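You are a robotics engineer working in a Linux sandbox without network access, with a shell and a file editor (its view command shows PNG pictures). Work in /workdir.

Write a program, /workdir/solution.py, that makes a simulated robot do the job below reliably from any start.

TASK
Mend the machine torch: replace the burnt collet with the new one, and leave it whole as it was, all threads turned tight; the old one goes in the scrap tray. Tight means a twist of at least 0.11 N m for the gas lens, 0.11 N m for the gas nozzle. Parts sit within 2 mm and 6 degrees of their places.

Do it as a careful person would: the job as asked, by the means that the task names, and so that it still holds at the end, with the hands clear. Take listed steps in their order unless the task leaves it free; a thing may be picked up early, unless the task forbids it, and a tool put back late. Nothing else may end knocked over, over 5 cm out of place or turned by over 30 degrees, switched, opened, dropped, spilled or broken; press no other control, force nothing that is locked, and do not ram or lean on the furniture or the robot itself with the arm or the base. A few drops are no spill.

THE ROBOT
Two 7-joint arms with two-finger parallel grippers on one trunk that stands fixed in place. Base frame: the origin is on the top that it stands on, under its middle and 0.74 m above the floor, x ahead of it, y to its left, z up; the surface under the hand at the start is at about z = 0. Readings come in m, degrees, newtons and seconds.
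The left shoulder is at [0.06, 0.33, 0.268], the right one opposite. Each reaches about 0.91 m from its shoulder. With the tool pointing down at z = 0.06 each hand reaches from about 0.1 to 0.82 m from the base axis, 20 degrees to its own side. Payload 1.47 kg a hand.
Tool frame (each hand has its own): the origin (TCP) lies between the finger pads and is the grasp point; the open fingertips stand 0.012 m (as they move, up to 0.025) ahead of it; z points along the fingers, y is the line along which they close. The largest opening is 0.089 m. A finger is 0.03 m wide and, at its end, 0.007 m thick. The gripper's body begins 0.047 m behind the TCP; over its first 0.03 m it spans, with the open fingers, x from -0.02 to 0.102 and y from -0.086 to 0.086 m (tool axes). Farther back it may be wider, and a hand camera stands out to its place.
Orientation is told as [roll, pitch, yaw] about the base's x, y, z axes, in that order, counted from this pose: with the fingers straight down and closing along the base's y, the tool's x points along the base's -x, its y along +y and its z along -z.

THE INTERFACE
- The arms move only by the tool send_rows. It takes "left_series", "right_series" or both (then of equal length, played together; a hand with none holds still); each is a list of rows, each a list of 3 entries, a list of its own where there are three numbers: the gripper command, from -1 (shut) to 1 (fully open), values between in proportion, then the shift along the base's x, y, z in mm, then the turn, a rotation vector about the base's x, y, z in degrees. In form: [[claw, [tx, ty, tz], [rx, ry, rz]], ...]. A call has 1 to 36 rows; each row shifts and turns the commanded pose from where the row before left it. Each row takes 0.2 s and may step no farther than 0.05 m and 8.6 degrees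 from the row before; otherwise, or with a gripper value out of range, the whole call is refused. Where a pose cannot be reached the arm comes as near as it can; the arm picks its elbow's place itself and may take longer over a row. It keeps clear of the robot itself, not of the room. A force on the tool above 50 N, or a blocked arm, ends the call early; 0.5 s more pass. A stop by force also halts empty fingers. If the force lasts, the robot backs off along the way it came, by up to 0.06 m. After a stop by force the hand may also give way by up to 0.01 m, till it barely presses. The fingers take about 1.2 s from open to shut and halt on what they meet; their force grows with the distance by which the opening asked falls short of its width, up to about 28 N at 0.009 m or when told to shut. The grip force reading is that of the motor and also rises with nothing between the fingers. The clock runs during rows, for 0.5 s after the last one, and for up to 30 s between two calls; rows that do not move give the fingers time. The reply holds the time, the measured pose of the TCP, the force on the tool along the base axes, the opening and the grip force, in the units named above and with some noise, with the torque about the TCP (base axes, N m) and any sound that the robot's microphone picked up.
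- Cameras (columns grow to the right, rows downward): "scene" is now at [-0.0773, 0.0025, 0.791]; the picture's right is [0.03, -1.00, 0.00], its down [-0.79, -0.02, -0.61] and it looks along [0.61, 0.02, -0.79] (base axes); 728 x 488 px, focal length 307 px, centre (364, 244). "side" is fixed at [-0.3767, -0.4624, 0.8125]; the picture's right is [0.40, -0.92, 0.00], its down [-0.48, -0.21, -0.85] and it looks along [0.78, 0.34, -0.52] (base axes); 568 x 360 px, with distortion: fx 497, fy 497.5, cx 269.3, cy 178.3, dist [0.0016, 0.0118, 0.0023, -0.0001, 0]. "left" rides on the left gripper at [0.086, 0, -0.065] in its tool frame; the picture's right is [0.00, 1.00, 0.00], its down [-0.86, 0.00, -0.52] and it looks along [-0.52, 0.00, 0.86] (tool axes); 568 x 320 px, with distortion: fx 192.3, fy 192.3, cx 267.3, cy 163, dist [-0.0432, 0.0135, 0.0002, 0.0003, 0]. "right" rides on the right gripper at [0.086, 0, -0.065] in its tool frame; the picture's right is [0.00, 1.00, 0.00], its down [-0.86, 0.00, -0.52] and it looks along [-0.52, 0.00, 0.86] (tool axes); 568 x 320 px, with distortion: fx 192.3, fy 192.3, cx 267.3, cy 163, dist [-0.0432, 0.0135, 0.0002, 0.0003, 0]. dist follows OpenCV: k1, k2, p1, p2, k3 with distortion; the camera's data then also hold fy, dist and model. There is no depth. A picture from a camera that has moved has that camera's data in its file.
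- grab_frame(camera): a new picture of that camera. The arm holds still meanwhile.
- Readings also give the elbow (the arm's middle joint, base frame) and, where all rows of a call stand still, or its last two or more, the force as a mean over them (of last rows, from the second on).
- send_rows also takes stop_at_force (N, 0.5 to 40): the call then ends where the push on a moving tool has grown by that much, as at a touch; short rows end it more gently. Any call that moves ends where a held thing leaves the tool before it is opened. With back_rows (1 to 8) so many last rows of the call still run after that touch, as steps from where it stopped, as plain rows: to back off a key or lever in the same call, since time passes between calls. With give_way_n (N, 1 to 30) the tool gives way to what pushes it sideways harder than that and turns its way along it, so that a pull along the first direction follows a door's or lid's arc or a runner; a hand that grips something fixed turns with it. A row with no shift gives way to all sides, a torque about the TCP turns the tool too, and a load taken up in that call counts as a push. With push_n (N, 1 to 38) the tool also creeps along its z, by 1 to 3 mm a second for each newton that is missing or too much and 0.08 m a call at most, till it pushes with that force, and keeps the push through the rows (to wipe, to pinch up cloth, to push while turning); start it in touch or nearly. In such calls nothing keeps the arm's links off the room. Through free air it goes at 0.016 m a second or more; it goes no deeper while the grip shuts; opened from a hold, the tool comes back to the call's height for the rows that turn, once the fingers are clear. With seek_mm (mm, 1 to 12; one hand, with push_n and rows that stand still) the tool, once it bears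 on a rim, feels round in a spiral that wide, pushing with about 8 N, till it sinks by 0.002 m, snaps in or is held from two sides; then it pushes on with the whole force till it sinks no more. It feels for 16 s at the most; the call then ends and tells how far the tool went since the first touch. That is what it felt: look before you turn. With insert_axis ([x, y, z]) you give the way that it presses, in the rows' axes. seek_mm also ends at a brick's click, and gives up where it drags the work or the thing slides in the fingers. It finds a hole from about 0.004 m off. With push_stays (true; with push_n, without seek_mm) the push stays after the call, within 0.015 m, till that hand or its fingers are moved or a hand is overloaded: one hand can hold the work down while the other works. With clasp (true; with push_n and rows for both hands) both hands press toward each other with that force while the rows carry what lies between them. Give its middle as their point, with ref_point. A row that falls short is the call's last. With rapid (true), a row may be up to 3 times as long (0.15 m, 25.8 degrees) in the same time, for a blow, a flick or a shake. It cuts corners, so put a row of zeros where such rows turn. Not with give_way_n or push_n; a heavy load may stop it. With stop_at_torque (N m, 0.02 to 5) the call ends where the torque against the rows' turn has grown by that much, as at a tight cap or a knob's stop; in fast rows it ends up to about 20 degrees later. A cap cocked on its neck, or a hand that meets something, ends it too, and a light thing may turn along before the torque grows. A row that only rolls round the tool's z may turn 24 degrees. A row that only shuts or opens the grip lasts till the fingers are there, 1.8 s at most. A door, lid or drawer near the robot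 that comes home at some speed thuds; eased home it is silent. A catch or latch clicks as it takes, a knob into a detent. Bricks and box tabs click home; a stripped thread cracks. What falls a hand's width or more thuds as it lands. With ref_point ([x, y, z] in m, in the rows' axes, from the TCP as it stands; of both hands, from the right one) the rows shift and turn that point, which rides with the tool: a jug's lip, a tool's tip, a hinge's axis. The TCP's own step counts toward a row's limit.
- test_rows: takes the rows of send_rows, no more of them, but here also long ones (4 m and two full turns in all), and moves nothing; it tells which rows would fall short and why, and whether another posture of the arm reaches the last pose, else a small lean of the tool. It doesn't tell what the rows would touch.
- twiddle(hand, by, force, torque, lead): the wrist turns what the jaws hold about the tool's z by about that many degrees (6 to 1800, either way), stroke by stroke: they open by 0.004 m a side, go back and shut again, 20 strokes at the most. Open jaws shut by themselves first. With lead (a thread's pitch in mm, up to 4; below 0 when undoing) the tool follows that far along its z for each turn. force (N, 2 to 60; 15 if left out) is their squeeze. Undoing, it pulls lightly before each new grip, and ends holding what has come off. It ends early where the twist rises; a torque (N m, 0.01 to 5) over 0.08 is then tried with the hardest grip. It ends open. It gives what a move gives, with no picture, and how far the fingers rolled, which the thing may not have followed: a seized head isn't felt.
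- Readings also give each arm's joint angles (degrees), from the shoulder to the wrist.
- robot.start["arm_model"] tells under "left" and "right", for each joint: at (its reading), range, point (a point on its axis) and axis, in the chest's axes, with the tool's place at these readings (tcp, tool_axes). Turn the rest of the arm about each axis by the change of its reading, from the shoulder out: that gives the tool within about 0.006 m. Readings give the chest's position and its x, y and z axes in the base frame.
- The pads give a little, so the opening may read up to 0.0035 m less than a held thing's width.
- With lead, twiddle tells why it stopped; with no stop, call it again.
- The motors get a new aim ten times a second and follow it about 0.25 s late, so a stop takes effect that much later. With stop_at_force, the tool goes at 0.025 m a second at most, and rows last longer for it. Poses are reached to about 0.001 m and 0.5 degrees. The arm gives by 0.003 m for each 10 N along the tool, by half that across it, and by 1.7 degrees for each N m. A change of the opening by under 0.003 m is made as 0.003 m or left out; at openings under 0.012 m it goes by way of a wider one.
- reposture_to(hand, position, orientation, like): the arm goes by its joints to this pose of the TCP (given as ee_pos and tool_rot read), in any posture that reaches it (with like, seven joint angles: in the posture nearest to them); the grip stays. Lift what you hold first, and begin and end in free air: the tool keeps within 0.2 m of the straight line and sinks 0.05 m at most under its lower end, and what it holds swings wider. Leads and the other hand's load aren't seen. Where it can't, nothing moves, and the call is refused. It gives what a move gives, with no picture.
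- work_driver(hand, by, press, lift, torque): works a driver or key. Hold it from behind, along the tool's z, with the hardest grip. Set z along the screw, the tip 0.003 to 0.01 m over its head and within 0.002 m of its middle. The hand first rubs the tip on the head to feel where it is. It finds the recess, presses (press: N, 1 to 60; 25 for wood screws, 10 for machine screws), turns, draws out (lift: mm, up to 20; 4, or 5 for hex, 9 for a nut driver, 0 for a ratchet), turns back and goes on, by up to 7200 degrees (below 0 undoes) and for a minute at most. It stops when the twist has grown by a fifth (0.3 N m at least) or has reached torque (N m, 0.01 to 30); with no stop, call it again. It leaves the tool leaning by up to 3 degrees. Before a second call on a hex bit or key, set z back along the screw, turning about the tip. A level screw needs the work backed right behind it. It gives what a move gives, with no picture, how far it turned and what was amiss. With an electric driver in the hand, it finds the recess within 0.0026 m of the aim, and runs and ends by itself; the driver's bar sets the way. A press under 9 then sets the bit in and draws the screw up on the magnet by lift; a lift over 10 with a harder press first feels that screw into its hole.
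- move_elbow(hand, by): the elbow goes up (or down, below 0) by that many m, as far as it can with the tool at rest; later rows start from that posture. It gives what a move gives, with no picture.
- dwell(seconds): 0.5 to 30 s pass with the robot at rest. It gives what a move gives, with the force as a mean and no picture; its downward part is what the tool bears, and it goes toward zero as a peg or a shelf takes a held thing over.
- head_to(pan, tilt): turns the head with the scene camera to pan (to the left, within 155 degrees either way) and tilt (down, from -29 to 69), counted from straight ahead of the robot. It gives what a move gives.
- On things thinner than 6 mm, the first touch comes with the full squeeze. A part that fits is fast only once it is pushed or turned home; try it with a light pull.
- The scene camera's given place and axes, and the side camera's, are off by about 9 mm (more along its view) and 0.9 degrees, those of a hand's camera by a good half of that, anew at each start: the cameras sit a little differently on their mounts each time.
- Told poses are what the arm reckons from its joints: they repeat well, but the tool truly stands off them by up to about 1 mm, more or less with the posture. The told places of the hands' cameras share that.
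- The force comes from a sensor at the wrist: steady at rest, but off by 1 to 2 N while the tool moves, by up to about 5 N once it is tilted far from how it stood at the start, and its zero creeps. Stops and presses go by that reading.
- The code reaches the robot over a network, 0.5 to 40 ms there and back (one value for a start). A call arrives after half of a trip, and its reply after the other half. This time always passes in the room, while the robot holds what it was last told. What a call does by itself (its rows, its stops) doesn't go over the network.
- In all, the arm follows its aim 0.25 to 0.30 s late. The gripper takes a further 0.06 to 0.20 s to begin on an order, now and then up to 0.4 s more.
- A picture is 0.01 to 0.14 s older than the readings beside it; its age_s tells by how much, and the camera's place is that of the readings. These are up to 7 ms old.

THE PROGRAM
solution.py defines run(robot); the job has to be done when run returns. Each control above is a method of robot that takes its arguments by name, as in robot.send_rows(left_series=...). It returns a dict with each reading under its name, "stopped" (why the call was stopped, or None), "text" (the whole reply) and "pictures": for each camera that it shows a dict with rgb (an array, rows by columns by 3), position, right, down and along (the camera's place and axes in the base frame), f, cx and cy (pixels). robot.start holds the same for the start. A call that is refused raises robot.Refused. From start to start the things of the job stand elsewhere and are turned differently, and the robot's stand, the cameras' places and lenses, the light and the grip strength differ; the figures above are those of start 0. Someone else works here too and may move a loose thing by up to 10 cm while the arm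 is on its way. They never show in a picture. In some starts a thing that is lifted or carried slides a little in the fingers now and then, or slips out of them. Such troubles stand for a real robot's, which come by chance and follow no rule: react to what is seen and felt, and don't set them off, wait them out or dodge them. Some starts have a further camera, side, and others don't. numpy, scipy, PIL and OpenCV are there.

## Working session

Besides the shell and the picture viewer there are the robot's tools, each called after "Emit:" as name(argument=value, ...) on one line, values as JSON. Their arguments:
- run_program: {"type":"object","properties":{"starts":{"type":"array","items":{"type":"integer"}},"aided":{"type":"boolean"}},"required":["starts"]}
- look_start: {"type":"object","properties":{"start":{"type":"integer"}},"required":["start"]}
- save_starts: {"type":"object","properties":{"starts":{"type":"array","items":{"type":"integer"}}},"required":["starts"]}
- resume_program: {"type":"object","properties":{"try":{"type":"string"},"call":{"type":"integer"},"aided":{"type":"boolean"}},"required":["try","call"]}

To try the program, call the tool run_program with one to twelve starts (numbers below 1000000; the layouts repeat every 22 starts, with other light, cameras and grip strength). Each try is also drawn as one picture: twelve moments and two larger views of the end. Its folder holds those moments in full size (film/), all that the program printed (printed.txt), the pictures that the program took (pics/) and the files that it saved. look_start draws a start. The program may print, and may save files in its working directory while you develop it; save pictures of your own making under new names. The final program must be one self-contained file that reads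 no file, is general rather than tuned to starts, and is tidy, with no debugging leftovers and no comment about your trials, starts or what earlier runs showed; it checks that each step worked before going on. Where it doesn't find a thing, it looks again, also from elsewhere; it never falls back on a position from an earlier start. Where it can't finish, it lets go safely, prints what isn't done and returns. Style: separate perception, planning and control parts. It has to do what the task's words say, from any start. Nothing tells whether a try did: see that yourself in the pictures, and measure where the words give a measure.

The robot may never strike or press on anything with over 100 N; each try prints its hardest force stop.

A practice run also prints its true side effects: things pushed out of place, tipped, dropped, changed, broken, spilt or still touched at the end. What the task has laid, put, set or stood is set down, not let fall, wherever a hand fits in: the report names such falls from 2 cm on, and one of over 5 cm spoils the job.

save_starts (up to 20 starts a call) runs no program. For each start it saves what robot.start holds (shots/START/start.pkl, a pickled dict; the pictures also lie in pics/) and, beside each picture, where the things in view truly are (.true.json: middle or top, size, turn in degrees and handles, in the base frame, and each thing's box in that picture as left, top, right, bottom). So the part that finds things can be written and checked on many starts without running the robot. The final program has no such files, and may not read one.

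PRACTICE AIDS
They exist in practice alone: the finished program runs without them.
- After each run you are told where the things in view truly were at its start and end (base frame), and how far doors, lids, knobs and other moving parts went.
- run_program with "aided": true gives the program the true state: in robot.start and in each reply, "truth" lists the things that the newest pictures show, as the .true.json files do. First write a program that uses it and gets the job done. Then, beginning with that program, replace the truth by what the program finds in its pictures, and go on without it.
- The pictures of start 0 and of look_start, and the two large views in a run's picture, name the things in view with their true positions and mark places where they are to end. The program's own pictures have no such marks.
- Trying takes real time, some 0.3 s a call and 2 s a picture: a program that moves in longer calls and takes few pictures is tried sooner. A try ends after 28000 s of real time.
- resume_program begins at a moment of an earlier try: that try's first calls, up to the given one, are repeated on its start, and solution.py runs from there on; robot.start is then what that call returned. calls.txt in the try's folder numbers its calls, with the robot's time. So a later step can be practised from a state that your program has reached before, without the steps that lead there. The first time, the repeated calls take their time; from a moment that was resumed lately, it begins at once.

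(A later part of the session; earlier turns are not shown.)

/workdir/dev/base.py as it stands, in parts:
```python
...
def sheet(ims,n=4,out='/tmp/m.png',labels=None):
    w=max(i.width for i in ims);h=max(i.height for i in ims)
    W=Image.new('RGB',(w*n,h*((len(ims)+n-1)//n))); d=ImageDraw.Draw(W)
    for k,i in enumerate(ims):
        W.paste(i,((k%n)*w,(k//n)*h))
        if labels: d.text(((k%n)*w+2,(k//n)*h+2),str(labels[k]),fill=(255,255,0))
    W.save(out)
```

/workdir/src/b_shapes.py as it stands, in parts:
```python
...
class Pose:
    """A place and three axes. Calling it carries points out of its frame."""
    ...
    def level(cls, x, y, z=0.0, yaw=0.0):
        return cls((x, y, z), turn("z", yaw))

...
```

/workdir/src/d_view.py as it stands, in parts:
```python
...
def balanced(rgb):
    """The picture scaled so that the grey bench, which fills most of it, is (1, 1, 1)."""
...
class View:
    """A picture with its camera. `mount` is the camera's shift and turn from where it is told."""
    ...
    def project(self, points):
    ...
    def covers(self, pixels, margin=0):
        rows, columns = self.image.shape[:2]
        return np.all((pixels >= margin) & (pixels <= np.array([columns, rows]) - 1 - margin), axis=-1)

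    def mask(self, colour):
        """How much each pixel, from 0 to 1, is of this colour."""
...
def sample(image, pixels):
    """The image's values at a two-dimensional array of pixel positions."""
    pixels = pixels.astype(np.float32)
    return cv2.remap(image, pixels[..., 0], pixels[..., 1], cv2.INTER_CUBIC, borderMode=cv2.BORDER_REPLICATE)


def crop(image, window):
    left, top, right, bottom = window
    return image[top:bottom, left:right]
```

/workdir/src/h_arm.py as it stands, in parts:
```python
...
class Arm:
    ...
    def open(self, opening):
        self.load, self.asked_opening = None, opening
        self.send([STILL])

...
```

```bash
cd /workdir; sed -e 's/ j \[[^]]*\]//' -e 's/stopped in row \([0-9]*\) (right hand): the force on the tool changed.*/FSTOP \1/' runs/020_start300/printed.txt | grep -A75 "Done: unscrew the gas lens" | cut -c1-260 | grep -v "^$"| tail -72
```

```text
      r pick/move/follow 2 t 252.1 p [0.2252, -0.0999, 0.1827] e [0.2 0.1 0.2] r [0.0, -0.1, -119.3] F [-0.2, -0.2, 0.5] Tz 0.01 w 0.0244 
      r pick/feel/follow 8 t 254.3 p [0.2248, -0.0999, 0.1495] e [-0.2  0.1 -0. ] r [0.0, -0.1, -119.2] F [0.1, 0.0, 0.4] Tz 0.01 w 0.0244 
      r transfer/pick/shut_on 1 t 255.7 p [0.2247, -0.1, 0.1494] e [-0.3 -0.  -0.1] r [0.0, -0.1, -119.2] F [0.1, 0.0, 0.5] Tz 0.01 w 0.004 
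   v024 held electrode off(mm,tool) [-0.4 -0.6 -0.1] tilt 0 yaw -90.0 z [0.085, 0.152]
      r pick/feel/follow 9 t 258.0 p [0.2247, -0.0998, 0.1886] e [-0.3  0.2 -0. ] r [0.0, -0.1, -119.2] F [-0.3, -0.1, -0.4] Tz 0.0 w 0.004 
      r put/travel/follow 12 t 261.0 p [0.2297, 0.0401, 0.1067] e [-0.3  0.1  0.2] r [-0.1, -0.2, -118.3] F [0.0, 0.1, 0.0] Tz 0.01 w 0.004 
   v025 held electrode off(mm,tool) [-0.3 -0.5  0.2] tilt 0 yaw -89.0 z [0.042, 0.109]
      r insert/move/follow 2 t 262.0 p [0.2297, 0.0399, 0.0991] e [-0.3 -0.1 -0.4] r [-0.1, -0.3, -118.4] F [-0.1, -0.2, -0.1] Tz 0.01 w 0.004 
      r insert/feel/follow 10 t 264.4 p [0.2298, 0.04, 0.0708] e [-0.2 -0.  -0. ] r [0.0, -0.1, -118.3] F [0.6, 0.3, 0.7] Tz 0.01 w 0.004 FSTOP 9
   short [-0.0002  0.      0.0003]
   v026 held electrode off(mm,tool) [-0.4 -0.7  0.3] tilt 2 yaw -89.0 z [0.006, 0.073]
      r transfer/put/open 1 t 265.6 p [0.2297, 0.04, 0.0707] e [-0.3 -0.  -0.1] r [-0.1, -0.1, -118.3] F [-0.2, -0.1, 0.1] Tz 0.01 w 0.024 
      r put/move/follow 3 t 266.8 p [0.2299, 0.0398, 0.1099] e [-0.1 -0.2  0.1] r [0.0, -0.1, -118.4] F [-0.3, 0.0, 0.3] Tz 0.0 w 0.024 
   v027 locate electrode ([0.229, 0.041, 0.04], -89.0, 4, [0.006, 0.073])
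Done: pull the electrode out.
      r transfer/pick/open 1 t 267.9 p [0.2299, 0.0398, 0.1099] e [-0.1 -0.2  0.1] r [-0.1, -0.1, -118.4] F [-0.2, 0.0, 0.2] Tz 0.0 w 0.0328 
      r pick/travel/follow 10 t 270.4 p [0.2242, -0.1001, 0.1535] e [-0.8 -0.1 -0. ] r [0.1, -0.1, -119.3] F [-0.2, -0.4, 0.0] Tz 0.01 w 0.0328 
   v028 locate burnt collet ([0.225, -0.1, 0.102], -90.0, 0, [0.086, 0.117])
      r pick/move/follow 2 t 271.4 p [0.2248, -0.0997, 0.1471] e [-0.2  0.3 -0.4] r [0.1, -0.1, -119.3] F [0.2, -0.6, 0.2] Tz 0.01 w 0.0328 
      r pick/feel/follow 4 t 272.8 p [0.2245, -0.0997, 0.1329] e [-0.5  0.3 -0.1] r [0.1, -0.1, -119.3] F [-0.2, -0.3, 0.2] Tz 0.01 w 0.0328 
      r transfer/pick/shut_on 1 t 274.2 p [0.2247, -0.0999, 0.133] e [-0.3  0.1 -0. ] r [0.1, -0.1, -119.3] F [-0.1, -0.4, 0.4] Tz 0.01 w 0.0123 
   v029 held burnt collet off(mm,tool) [0.1 0.3 0.1] tilt 1 yaw -90.0 z [0.086, 0.117]
      r pick/feel/follow 7 t 276.2 p [0.2246, -0.0997, 0.1599] e [-0.4  0.3 -0. ] r [0.1, -0.1, -119.3] F [-0.1, -0.1, 0.0] Tz 0.0 w 0.0123 
      r put/travel/follow 14 t 279.5 p [0.3495, 0.1099, 0.0838] e [-0.5 -0.1 -1.1] r [0.2, -0.2, -118.7] F [-0.3, -0.2, -0.1] Tz 0.01 w 0.0123 
   v030 held burnt collet off(mm,tool) [-0.1 -0.6 -1.1] tilt 1 yaw -91.0 z [0.038, 0.069]
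      r put/move/follow 2 t 280.5 p [0.3499, 0.1098, 0.0582] e [-0.1 -0.2  0.3] r [0.2, -0.1, -118.8] F [-0.2, -0.3, 0.0] Tz 0.01 w 0.0123 
      r put/feel/follow 9 t 282.2 p [0.3505, 0.1096, 0.0505] e [ 0.5 -0.4 -0. ] r [0.2, -0.2, -118.8] F [-0.1, -0.4, 0.8] Tz 0.01 w 0.0123 FSTOP 6
   v031 held burnt collet off(mm,tool) [ 0.2 -0.8 -0.4] tilt 1 yaw -92.0 z [0.004, 0.035]
      r transfer/put/open 1 t 283.4 p [0.3494, 0.1102, 0.0505] e [-0.6  0.2 -0. ] r [0.2, -0.2, -118.8] F [-0.1, -0.5, 0.2] Tz 0.0 w 0.0323 
      r put/move/follow 2 t 284.4 p [0.3498, 0.1098, 0.0709] e [-0.2 -0.2 -0.1] r [0.2, -0.2, -118.8] F [-0.1, -0.5, 0.0] Tz 0.0 w 0.0323 
   v032 locate burnt collet ([0.35, 0.11, 0.02], -92.0, 0, [0.004, 0.035])
Done: put the burnt collet in the scrap tray.
      r transfer/pick/open 1 t 285.3 p [0.3497, 0.1099, 0.0709] e [-0.3 -0.1 -0.1] r [0.2, -0.2, -118.8] F [0.0, -0.4, 0.0] Tz 0.0 w 0.0323 
      r pick/travel/follow 15 t 288.9 p [0.3264, -0.1808, 0.0677] e [-0.6  0.2  0.2] r [0.0, -0.1, -134.2] F [0.1, -0.5, 0.5] Tz 0.01 w 0.0323 
   v033 locate new collet ([0.327, -0.181, 0.016], 80.0, 0, [0.0, 0.031])
      r pick/move/follow 2 t 289.9 p [0.3266, -0.1809, 0.0613] e [-0.4  0.1 -0.2] r [0.1, -0.1, -134.2] F [0.0, 0.0, 0.3] Tz 0.0 w 0.0323 
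      r pick/feel/follow 4 t 291.2 p [0.3275, -0.1805, 0.0467] e [ 0.5  0.5 -0.3] r [0.1, -0.1, -134.2] F [-0.2, -0.5, 0.2] Tz 0.0 w 0.0323 
      r transfer/pick/shut_on 1 t 292.6 p [0.3275, -0.1806, 0.0467] e [ 0.5  0.4 -0.3] r [0.1, -0.1, -134.2] F [-0.2, -0.4, 0.3] Tz 0.0 w 0.0128 
   v034 held new collet off(mm,tool) [ 0.1 -0.1 -0. ] tilt 1 yaw 80.0 z [0.0, 0.031]
      r pick/feel/follow 4 t 294.1 p [0.3263, -0.1811, 0.0614] e [-0.7 -0.1 -0.6] r [0.0, -0.1, -134.2] F [0.0, -0.4, -0.7] Tz 0.0 w 0.0128 
      r put/travel/follow 12 t 297.1 p [0.2252, -0.0995, 0.1635] e [-0.2 -0.1 -0.2] r [0.0, -0.1, -123.5] F [0.1, -0.6, -0.1] Tz 0.0 w 0.0128 
   v035 held new collet off(mm,tool) [ 0.2  0.1 -0.2] tilt 1 yaw 91.0 z [0.117, 0.148]
      r insert/move/follow 2 t 298.1 p [0.2249, -0.0996, 0.1565] e [-0.5 -0.2 -0.2] r [0.0, -0.1, -123.5] F [0.0, -0.2, -0.1] Tz 0.01 w 0.0128 
      r insert/feel/follow 9 t 300.3 p [0.2254, -0.0991, 0.1328] e [-0.   0.3 -0. ] r [0.0, -0.1, -123.5] F [-0.1, -0.3, 0.7] Tz 0.0 w 0.0128 FSTOP 8
   short [0.     0.0003 0.0001]
   v036 held new collet off(mm,tool) [-0.3  0.2  0.1] tilt 1 yaw 91.0 z [0.086, 0.117]
      r transfer/put/open 1 t 301.5 p [0.2254, -0.0991, 0.1327] e [-0.   0.3 -0.1] r [0.0, -0.1, -123.5] F [-0.1, -0.3, 0.1] Tz 0.0 w 0.0328 
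      r put/move/follow 2 t 302.4 p [0.2252, -0.1, 0.1535] e [-0.2 -0.6  0.2] r [0.0, 0.0, -123.5] F [0.4, -0.8, 0.0] Tz 0.0 w 0.0328 
   v037 locate new collet ([0.225, -0.1, 0.102], 91.0, 0, [0.086, 0.117])
Done: fit the new collet.
      r transfer/pick/open 1 t 303.5 p [0.2252, -0.1, 0.1534] e [-0.2 -0.6  0.1] r [0.0, -0.1, -123.5] F [0.2, -0.3, -0.1] Tz 0.0 w 0.0235 
      r pick/travel/follow 10 t 306.1 p [0.2301, 0.0401, 0.11] e [0.1 0.1 0.5] r [-0.1, 0.0, -119.4] F [0.0, -0.8, 0.3] Tz 0.01 w 0.0235 
   v038 locate electrode ([0.229, 0.041, 0.04], -89.0, 4, [0.006, 0.073])
      r pick/move/follow 2 t 307.1 p [0.2282, 0.0411, 0.1034] e [-0.8  0.1 -0.1] r [-0.1, 0.0, -119.4] F [0.0, -0.4, 0.0] Tz 0.0 w 0.0235 
      r pick/feel/follow 8 t 309.2 p [0.2286, 0.0404, 0.0703] e [-0.4 -0.6 -0.2] r [-0.1, 0.0, -119.4] F [0.0, -0.5, -0.3] Tz 0.01 w 0.0235 
      r transfer/pick/shut_on 1 t 310.6 p [0.2291, 0.0414, 0.0703] e [ 0.1  0.4 -0.2] r [0.0, 0.1, -119.4] F [0.8, -0.3, 0.4] Tz 0.01 w 0.004 
   v039 held electrode off(mm,tool) [-1.7 -0.8 -0. ] tilt 3 yaw -88.0 z [0.006, 0.073]
      r pick/feel/follow 8 t 312.8 p [0.2284, 0.0408, 0.1022] e [-0.6 -0.2 -0.3] r [-0.1, 0.0, -119.4] F [-0.2, -0.3, 0.0] Tz 0.0 w 0.004 
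      r put/travel/follow 12 t 315.8 p [0.2251, -0.1002, 0.1924] e [0.4 0.4 0.1] r [-0.1, -0.1, -119.8] F [-0.1, -0.3, 0.1] Tz 0.0 w 0.004 
   v040 held electrode off(mm,tool) [-1.8 -0.5  0.1] tilt 3 yaw -88.0 z [0.128, 0.195]
      r insert/move/follow 2 t 316.8 p [0.2248, -0.1005, 0.1855] e [0.1 0.1 0.2] r [-0.1, -0.1, -119.8] F [-0.1, -0.6, 0.0] Tz 0.0 w 0.004 
      r insert/feel/follow 12 t 318.0 p [0.2253, -0.1003, 0.1813] e [ 0.6  0.3 -0. ] r [-0.1, 0.0, -119.8] F [-0.2, 0.1, 0.8] Tz 0.0 w 0.004 FSTOP 3
      r put/insert/seek 2 t 332.1 p [0.2277, -0.0966, 0.1599] e [0. 0. 0.] r [-0.2, 0.8, -119.8] F [0.2, 0.4, 0.2] Tz 0.0 w 0.004 the right tool went since the first touch: [0.0022, 0.0034, -0.0212] | stopped in row 2 (right hand): it sank and bears again, or 
   short [0.003  0.004  0.0106]
      r insert/move/follow 3 t 333.3 p [0.2274, -0.0967, 0.194] e [-0.3 -0.1  0.7] r [-0.1, 0.8, -119.8] F [-0.3, -0.3, -0.1] Tz 0.0 w 0.004 
      r insert/move/follow 2 t 334.2 p [0.2246, -0.1007, 0.1863] e [-0.1 -0.1  1. ] r [0.0, -0.2, -120.3] F [0.1, -0.7, -0.1] Tz 0.0 w 0.004 
      r insert/feel/follow 12 t 335.5 p [0.2251, -0.0998, 0.1804] e [ 0.4  0.8 -0. ] r [0.0, -0.2, -120.3] F [-0.2, -0.6, 0.5] Tz 0.0 w 0.004 FSTOP 4
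      r put/insert/seek 2 t 341.3 p [0.2234, -0.1024, 0.1618] e [0. 0. 0.] r [0.0, -0.4, -120.3] F [-0.5, -0.6, 1.1] Tz 0.01 w 0.004 the right tool went since the first touch: [-0.0019, -0.0028, -0.0184] | stopped in row 2 (right hand): it sank and bears again
   short [-0.0013 -0.0018  0.0125]
      r insert/move/follow 3 t 342.5 p [0.2235, -0.1022, 0.1935] e [0.1 0.2 0.2] r [0.0, -0.3, -120.3] F [-0.2, -0.8, -0.3] Tz 0.0 w 0.004 
      r insert/move/follow 2 t 343.4 p [0.2244, -0.1003, 0.1852] e [-0.3  0.3 -0.1] r [0.0, 0.3, -120.2] F [-0.3, -0.4, 0.3] Tz 0.0 w 0.004 
      r insert/feel/follow 12 t 345.2 p [0.2242, -0.1005, 0.1698] e [-0.5  0.1 -0. ] r [0.0, 0.3, -120.3] F [-0.3, -0.7, -0.1] Tz 0.0 w 0.004 FSTOP 6
```

```bash
cd /workdir
cat >> dev/base.py <<'E'
def load(f):
    r=pickle.load(open(f,'rb'))
    for p in r['pictures'].values():
        if np.ndim(p['rgb'])<3: p['rgb']=cv2.imdecode(p['rgb'],1)
    r['pic']=list(r['pictures'].values())[0]; r['T']={t['name']:t for t in r.get('truth',[]) if 'centre' in t}
    return r
E
cat > /tmp/a.py <<'E'
exec(open('/workdir/dev/base.py').read())
import sys
d='/workdir/runs/'+sys.argv[1]; ids=eval(sys.argv[2]); win=eval(sys.argv[3]); sc=float(sys.argv[4]); n=int(sys.argv[5])
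ims=[];lab=[]
for k in ids:
    r=load(f'{d}/v{k:03d}.pkl'); im=Image.fromarray(r['pic']['rgb'])
    if win: im=im.crop(win)
    ims.append(im.resize((int(im.width*sc),int(im.height*sc)),Image.BICUBIC)); lab.append(f"{k} {r['tag']} {r.get('load')}")
sheet(ims,n,labels=lab)
E
cp /tmp/a.py dev/sheet.py; python3 dev/sheet.py 020_start304 "range(3,19)" None 0.85 4
```

```text
(no output)
```

View /tmp/m.png

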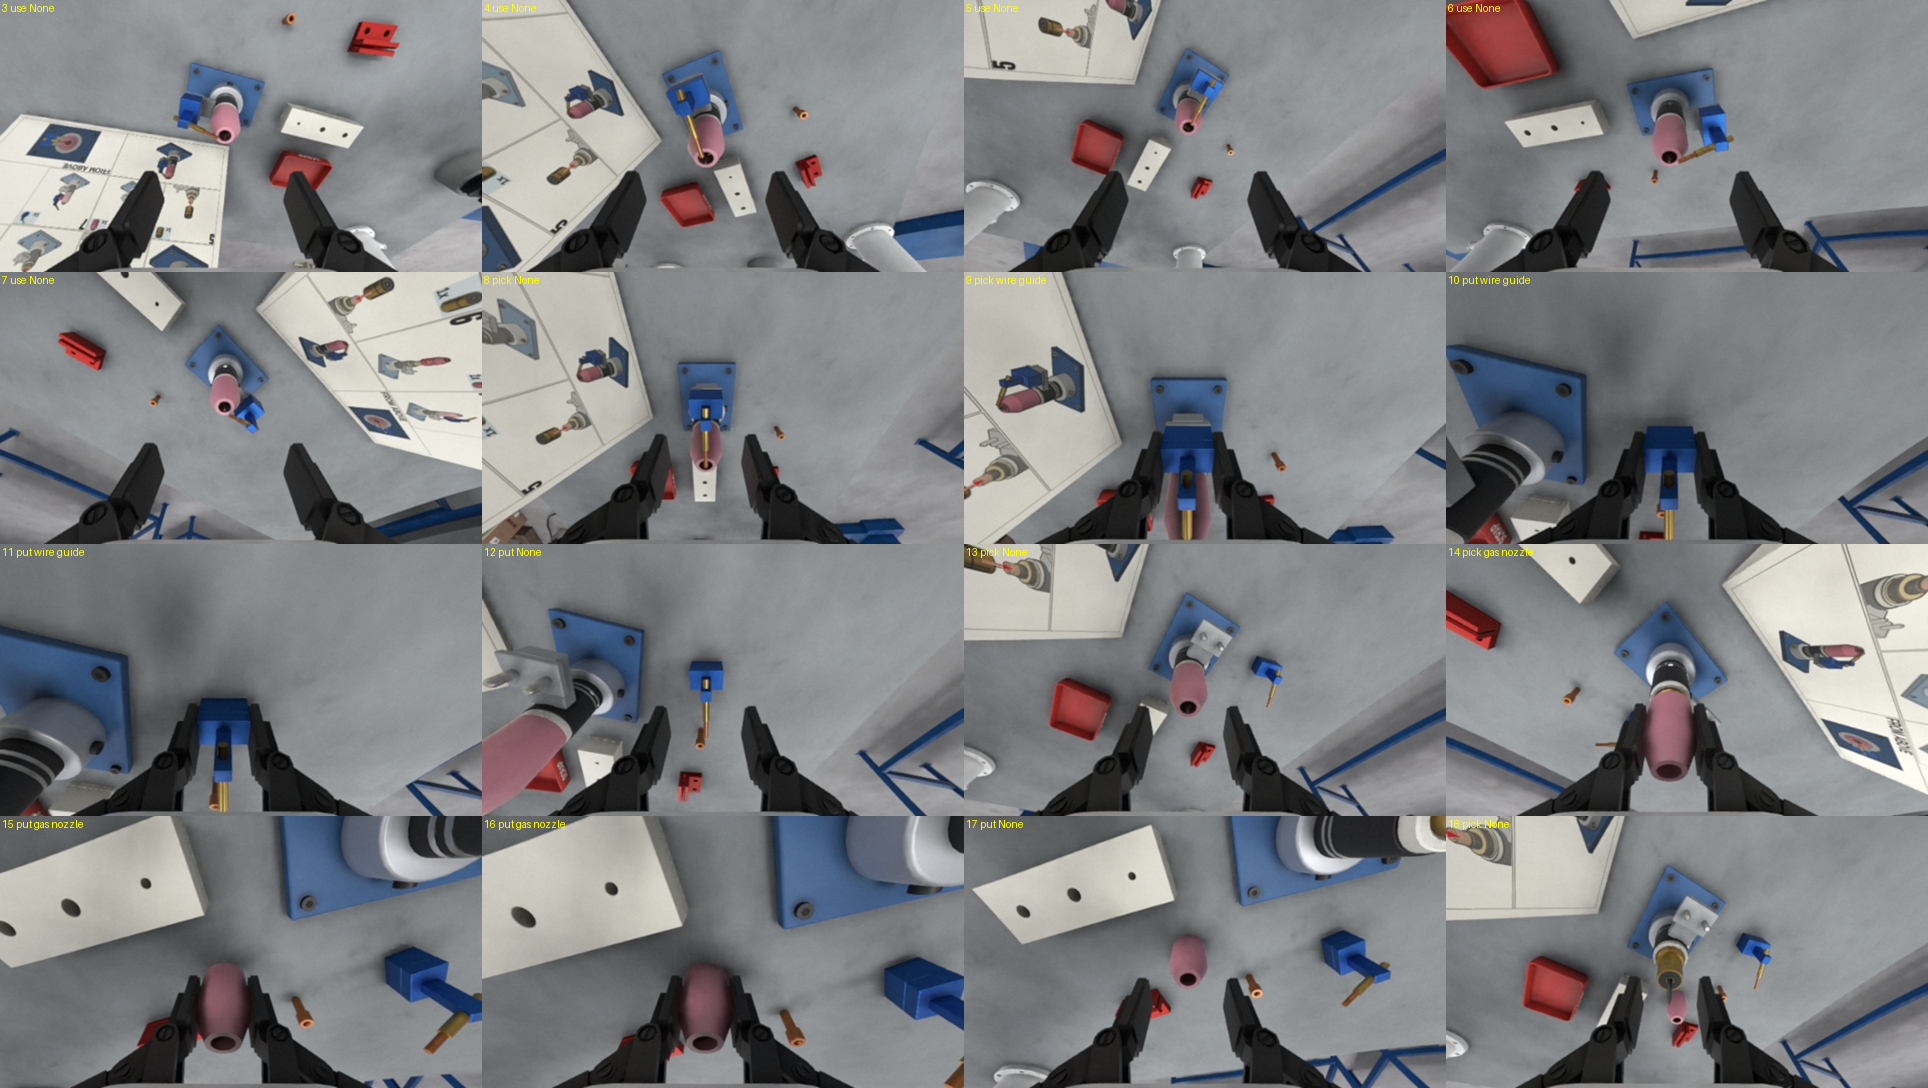

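```bash
cd /workdir; python3 dev/sheet.py 020_start304 "range(19,47)" "(207,90,327,300)" 2.2 7
```

```text
(no output)
```

View /tmp/m.png

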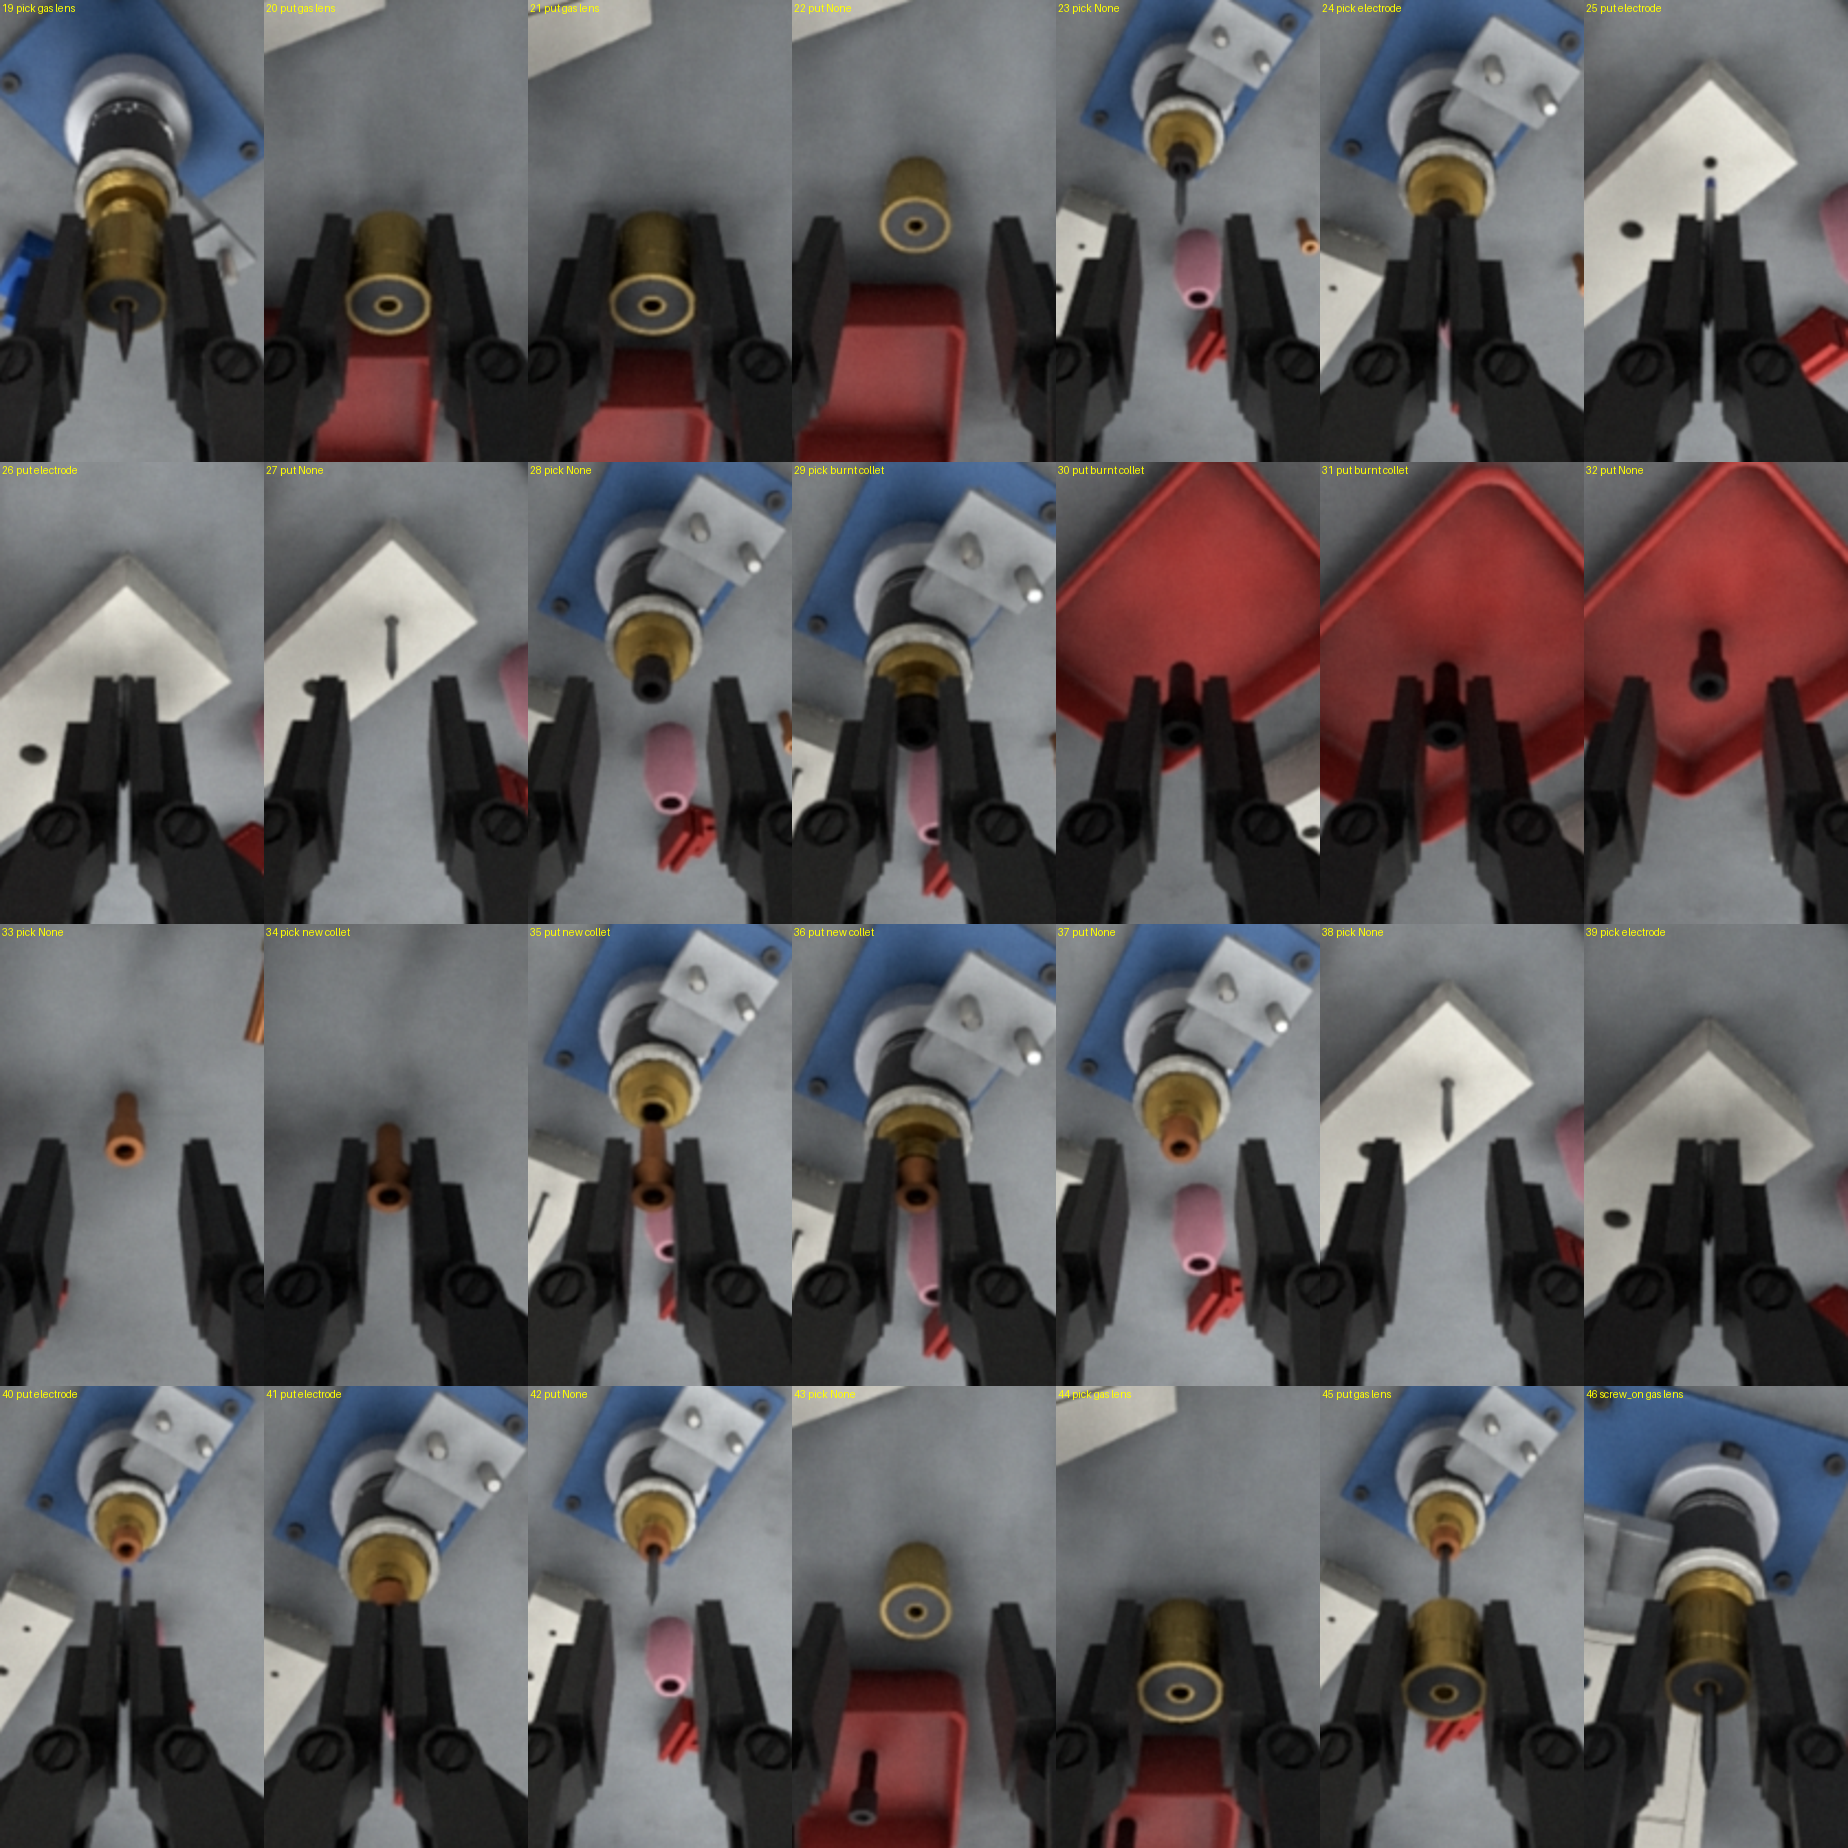

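```bash
cd /workdir; cat > /tmp/a.py <<'E'
exec(open('/workdir/dev/base.py').read())
ims=[];lab=[]
for s in (300,301,302,303,305,310,317,309,306):
    r=load(f'/workdir/runs/020_start{s}/v002.pkl'); ims.append(Image.fromarray(r['pic']['rgb']).resize((655,439))); lab.append(s)
sheet(ims,3,labels=lab)
E
python3 /tmp/a.py
```

```text
(no output)
```

View /tmp/m.png

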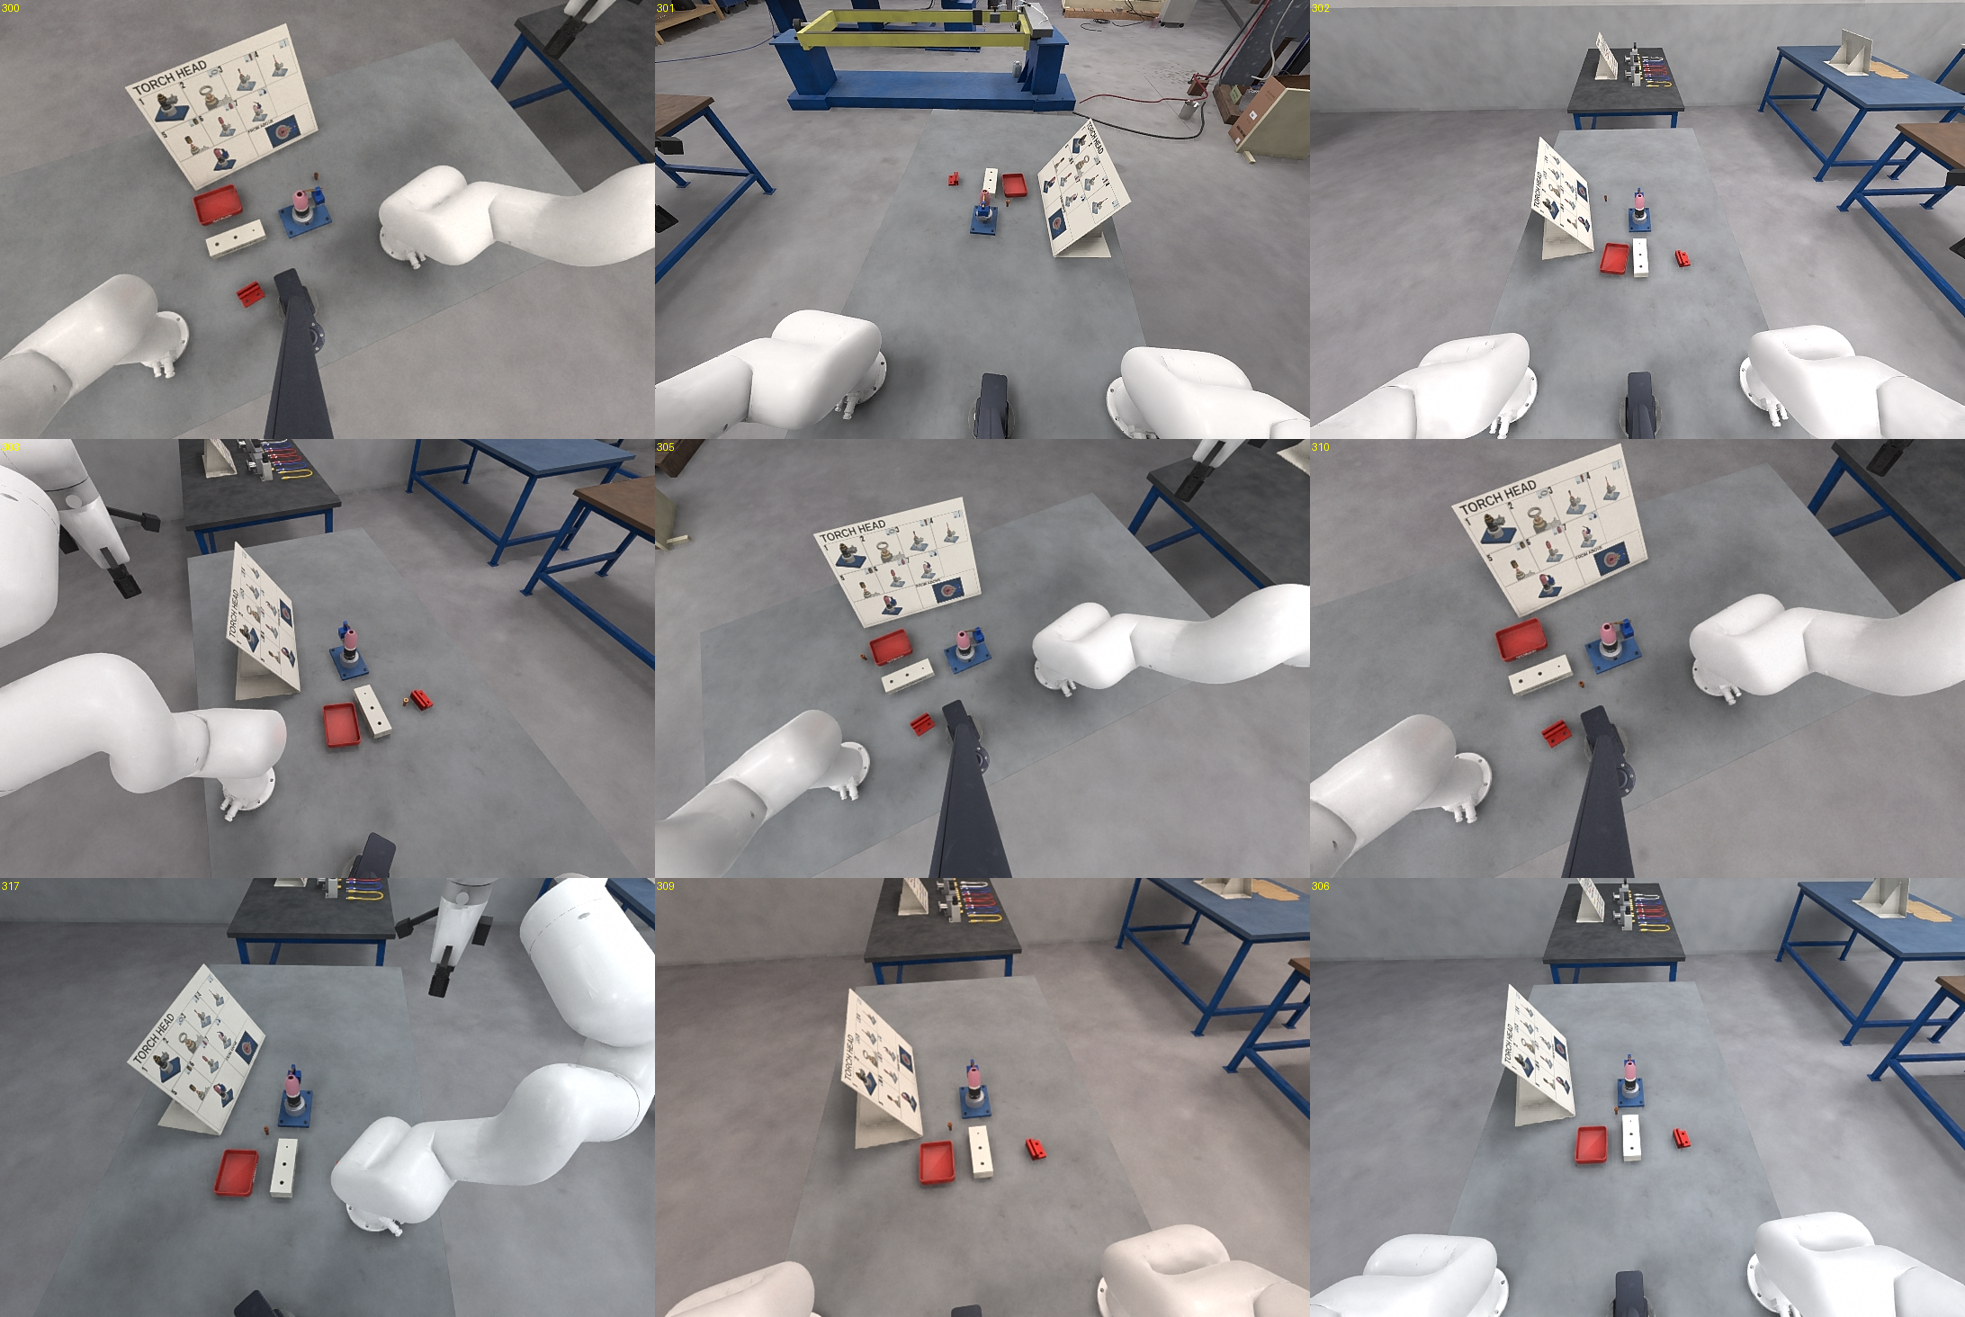

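```bash
cd /workdir; cat > /tmp/a.py <<'E'
exec(open('/workdir/dev/base.py').read())
for s in (304,305,309,303):
    out=[];fi=[]
    for k in range(3,61,2):
        r=load(f'/workdir/runs/020_start{s}/v{k:03d}.pkl'); rgb=r['pic']['rgb'].astype(float); b=balanced(rgb); g=np.median(rgb[b[...,1]>0.5]/b[b[...,1]>0.5],axis=0)
        out.append(int(g[1])); fi.append(int(rgb.mean()))
    print(s,g,out); print('   ',fi)
ims=[];lab=[]
for s,k in ((304,4),(305,3),(309,5),(303,25),(305,27),(309,38),(317,42),(300,2),(309,2)):
    r=load(f'/workdir/runs/020_start{s}/v{k:03d}.pkl'); v=View(r['pic']); im=np.zeros_like(v.image)+v.image.mean(2,keepdims=True)*40
    for c,col in (('white',(255,255,255)),('dark',(0,120,0)),('pink',(255,0,255)),('red',(255,0,0)),('blue',(0,80,255)),('copper',(255,128,0)),('brass',(255,255,0))):
        m=v.mask(c)[...,None]; im=im*(1-m)+m*np.array(col)
    ims.append(Image.fromarray(np.clip(im,0,255).astype('uint8')).resize((640,360 if k>2 else 429))); lab.append((s,k))
sheet(ims,3,labels=lab)
E
python3 /tmp/a.py
```

```text
304 [141. 144. 146.] [152, 144, 148, 151, 135, 141, 130, 138, 141, 127, 138, 130, 128, 141, 118, 134, 151, 152, 116, 138, 136, 141, 146, 150, 133, 137, 134, 141, 144]
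    [145, 130, 139, 135, 110, 126, 115, 122, 130, 116, 123, 110, 107, 126, 105, 116, 135, 136, 92, 124, 122, 126, 126, 133, 119, 126, 117, 120, 131]
305 [119. 124. 127.] [134, 149, 148, 122, 108, 135, 133, 130, 130, 110, 133, 141, 132, 130, 140, 134, 142, 130, 139, 128, 118, 130, 127, 133, 118, 138, 124, 139, 123]
    [120, 132, 139, 112, 98, 116, 119, 116, 119, 101, 116, 121, 112, 114, 114, 124, 124, 113, 117, 112, 109, 112, 114, 114, 111, 119, 110, 120, 113]
309 [157. 156. 156.] [145, 151, 152, 152, 142, 168, 154, 163, 161, 130, 156, 138, 139, 150, 132, 139, 162, 144, 142, 152, 155, 154, 156, 155, 148, 152, 161, 151, 156]
    [134, 136, 134, 135, 114, 147, 135, 143, 140, 108, 138, 119, 120, 130, 118, 120, 143, 127, 121, 133, 129, 135, 134, 137, 127, 137, 140, 123, 140]
303 [149. 155. 161.] [148, 169, 164, 183, 145, 161, 148, 151, 150, 156, 169, 154, 158, 152, 156, 152, 158, 148, 144, 154, 146, 171, 157, 152, 148, 150, 165, 151, 155]
    [141, 159, 146, 164, 132, 150, 136, 138, 129, 132, 158, 138, 143, 142, 147, 136, 148, 139, 128, 144, 127, 157, 144, 142, 135, 138, 153, 140, 140]
```

View /tmp/m.png

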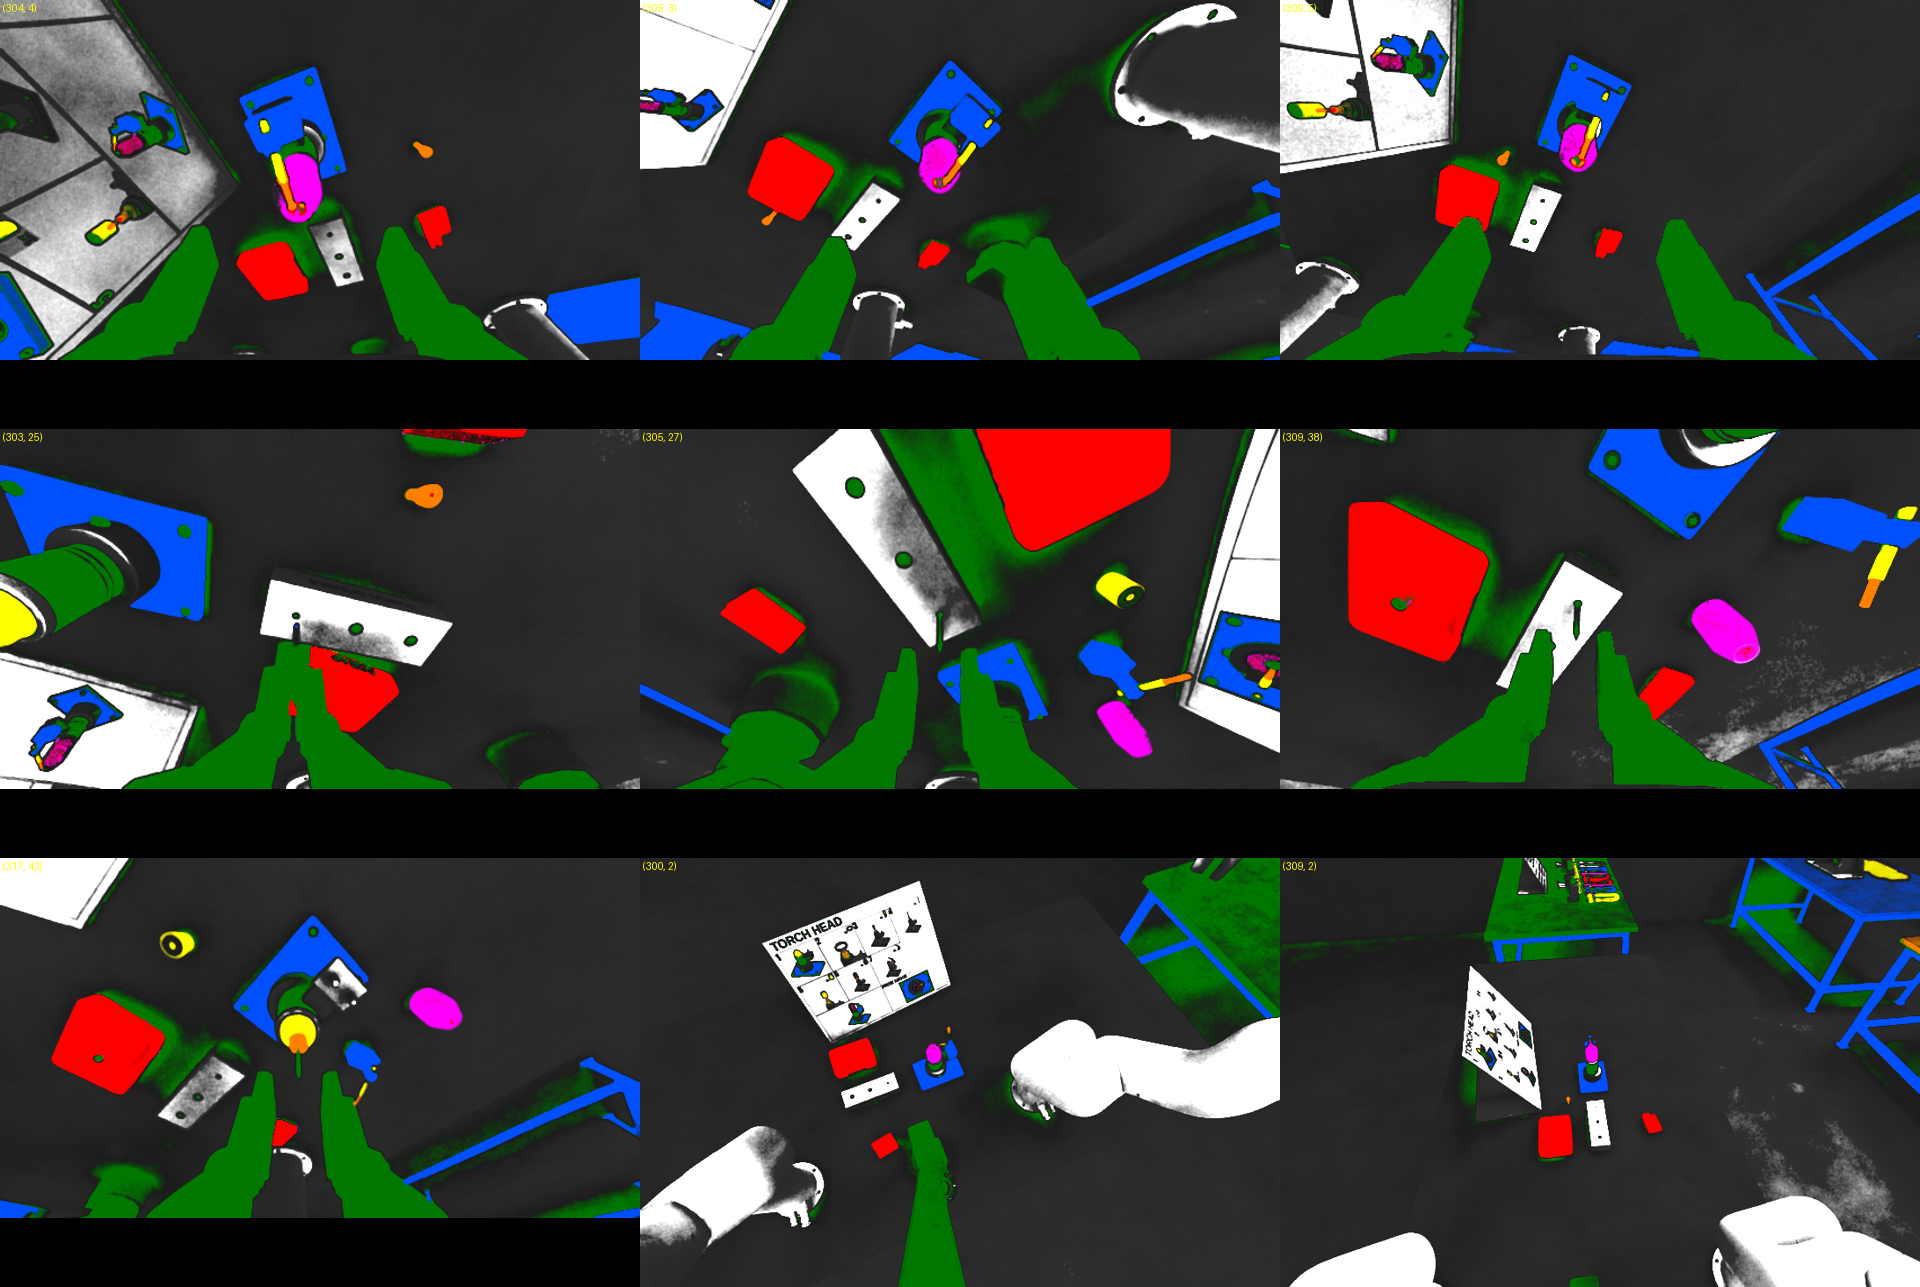

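```bash
cd /workdir; cat > /tmp/a.py <<'E'
exec(open('/workdir/dev/base.py').read())
ims=[];lab=[]
for s,k in ((304,4),(305,3),(309,5),(303,25),(305,27),(309,38),(317,42),(300,2),(309,2)):
    r=load(f'/workdir/runs/020_start{s}/v{k:03d}.pkl'); v=View(r['pic']); g=cv2.GaussianBlur(v.image,(0,0),1.0)+0.02
    R,G,B=cv2.split(g); t=(np.minimum(R,G)-B)/G
    im=np.clip(np.dstack([t/0.2,t/0.2*0+g.mean(2)*0.25,-t/0.2]),0,1)*255
    ims.append(Image.fromarray(im.astype('uint8')).resize((640,360 if k>2 else 429))); lab.append((s,k))
sheet(ims,3,labels=lab)
for d in sorted(glob.glob('/workdir/runs/0[12][08]_start*')):
  for k in (2,4,6):
    r=load(f'{d}/v{k:03d}.pkl'); v=View(r['pic']); g=cv2.GaussianBlur(v.image,(0,0),1.0)
    if 'spares holder' in r['T']:
        t=r['T']['spares holder']; P=Pose.level(*t['centre'][:2],0.03,t['yaw']); px=v.project(P([(x,0,0) for x in (-.025,.025)]))
        if v.covers(px).all():
            c=sample(g,px[None])[0].max(0); print(d[-3:],k,c.round(2),round((min(c[0],c[1])-c[2])/c[1],3),end=' | ')
  print()
E
python3 /tmp/a.py
```

```text
Traceback (most recent call last):
  File "/tmp/a.py", line 11, in <module>
    r=load(f'{d}/v{k:03d}.pkl'); v=View(r['pic']); g=cv2.GaussianBlur(v.image,(0,0),1.0)
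  File "<string>", line 24, in load
FileNotFoundError: [Errno 2] No such file or directory: '/workdir/runs/010_start0/v002.pkl'
```

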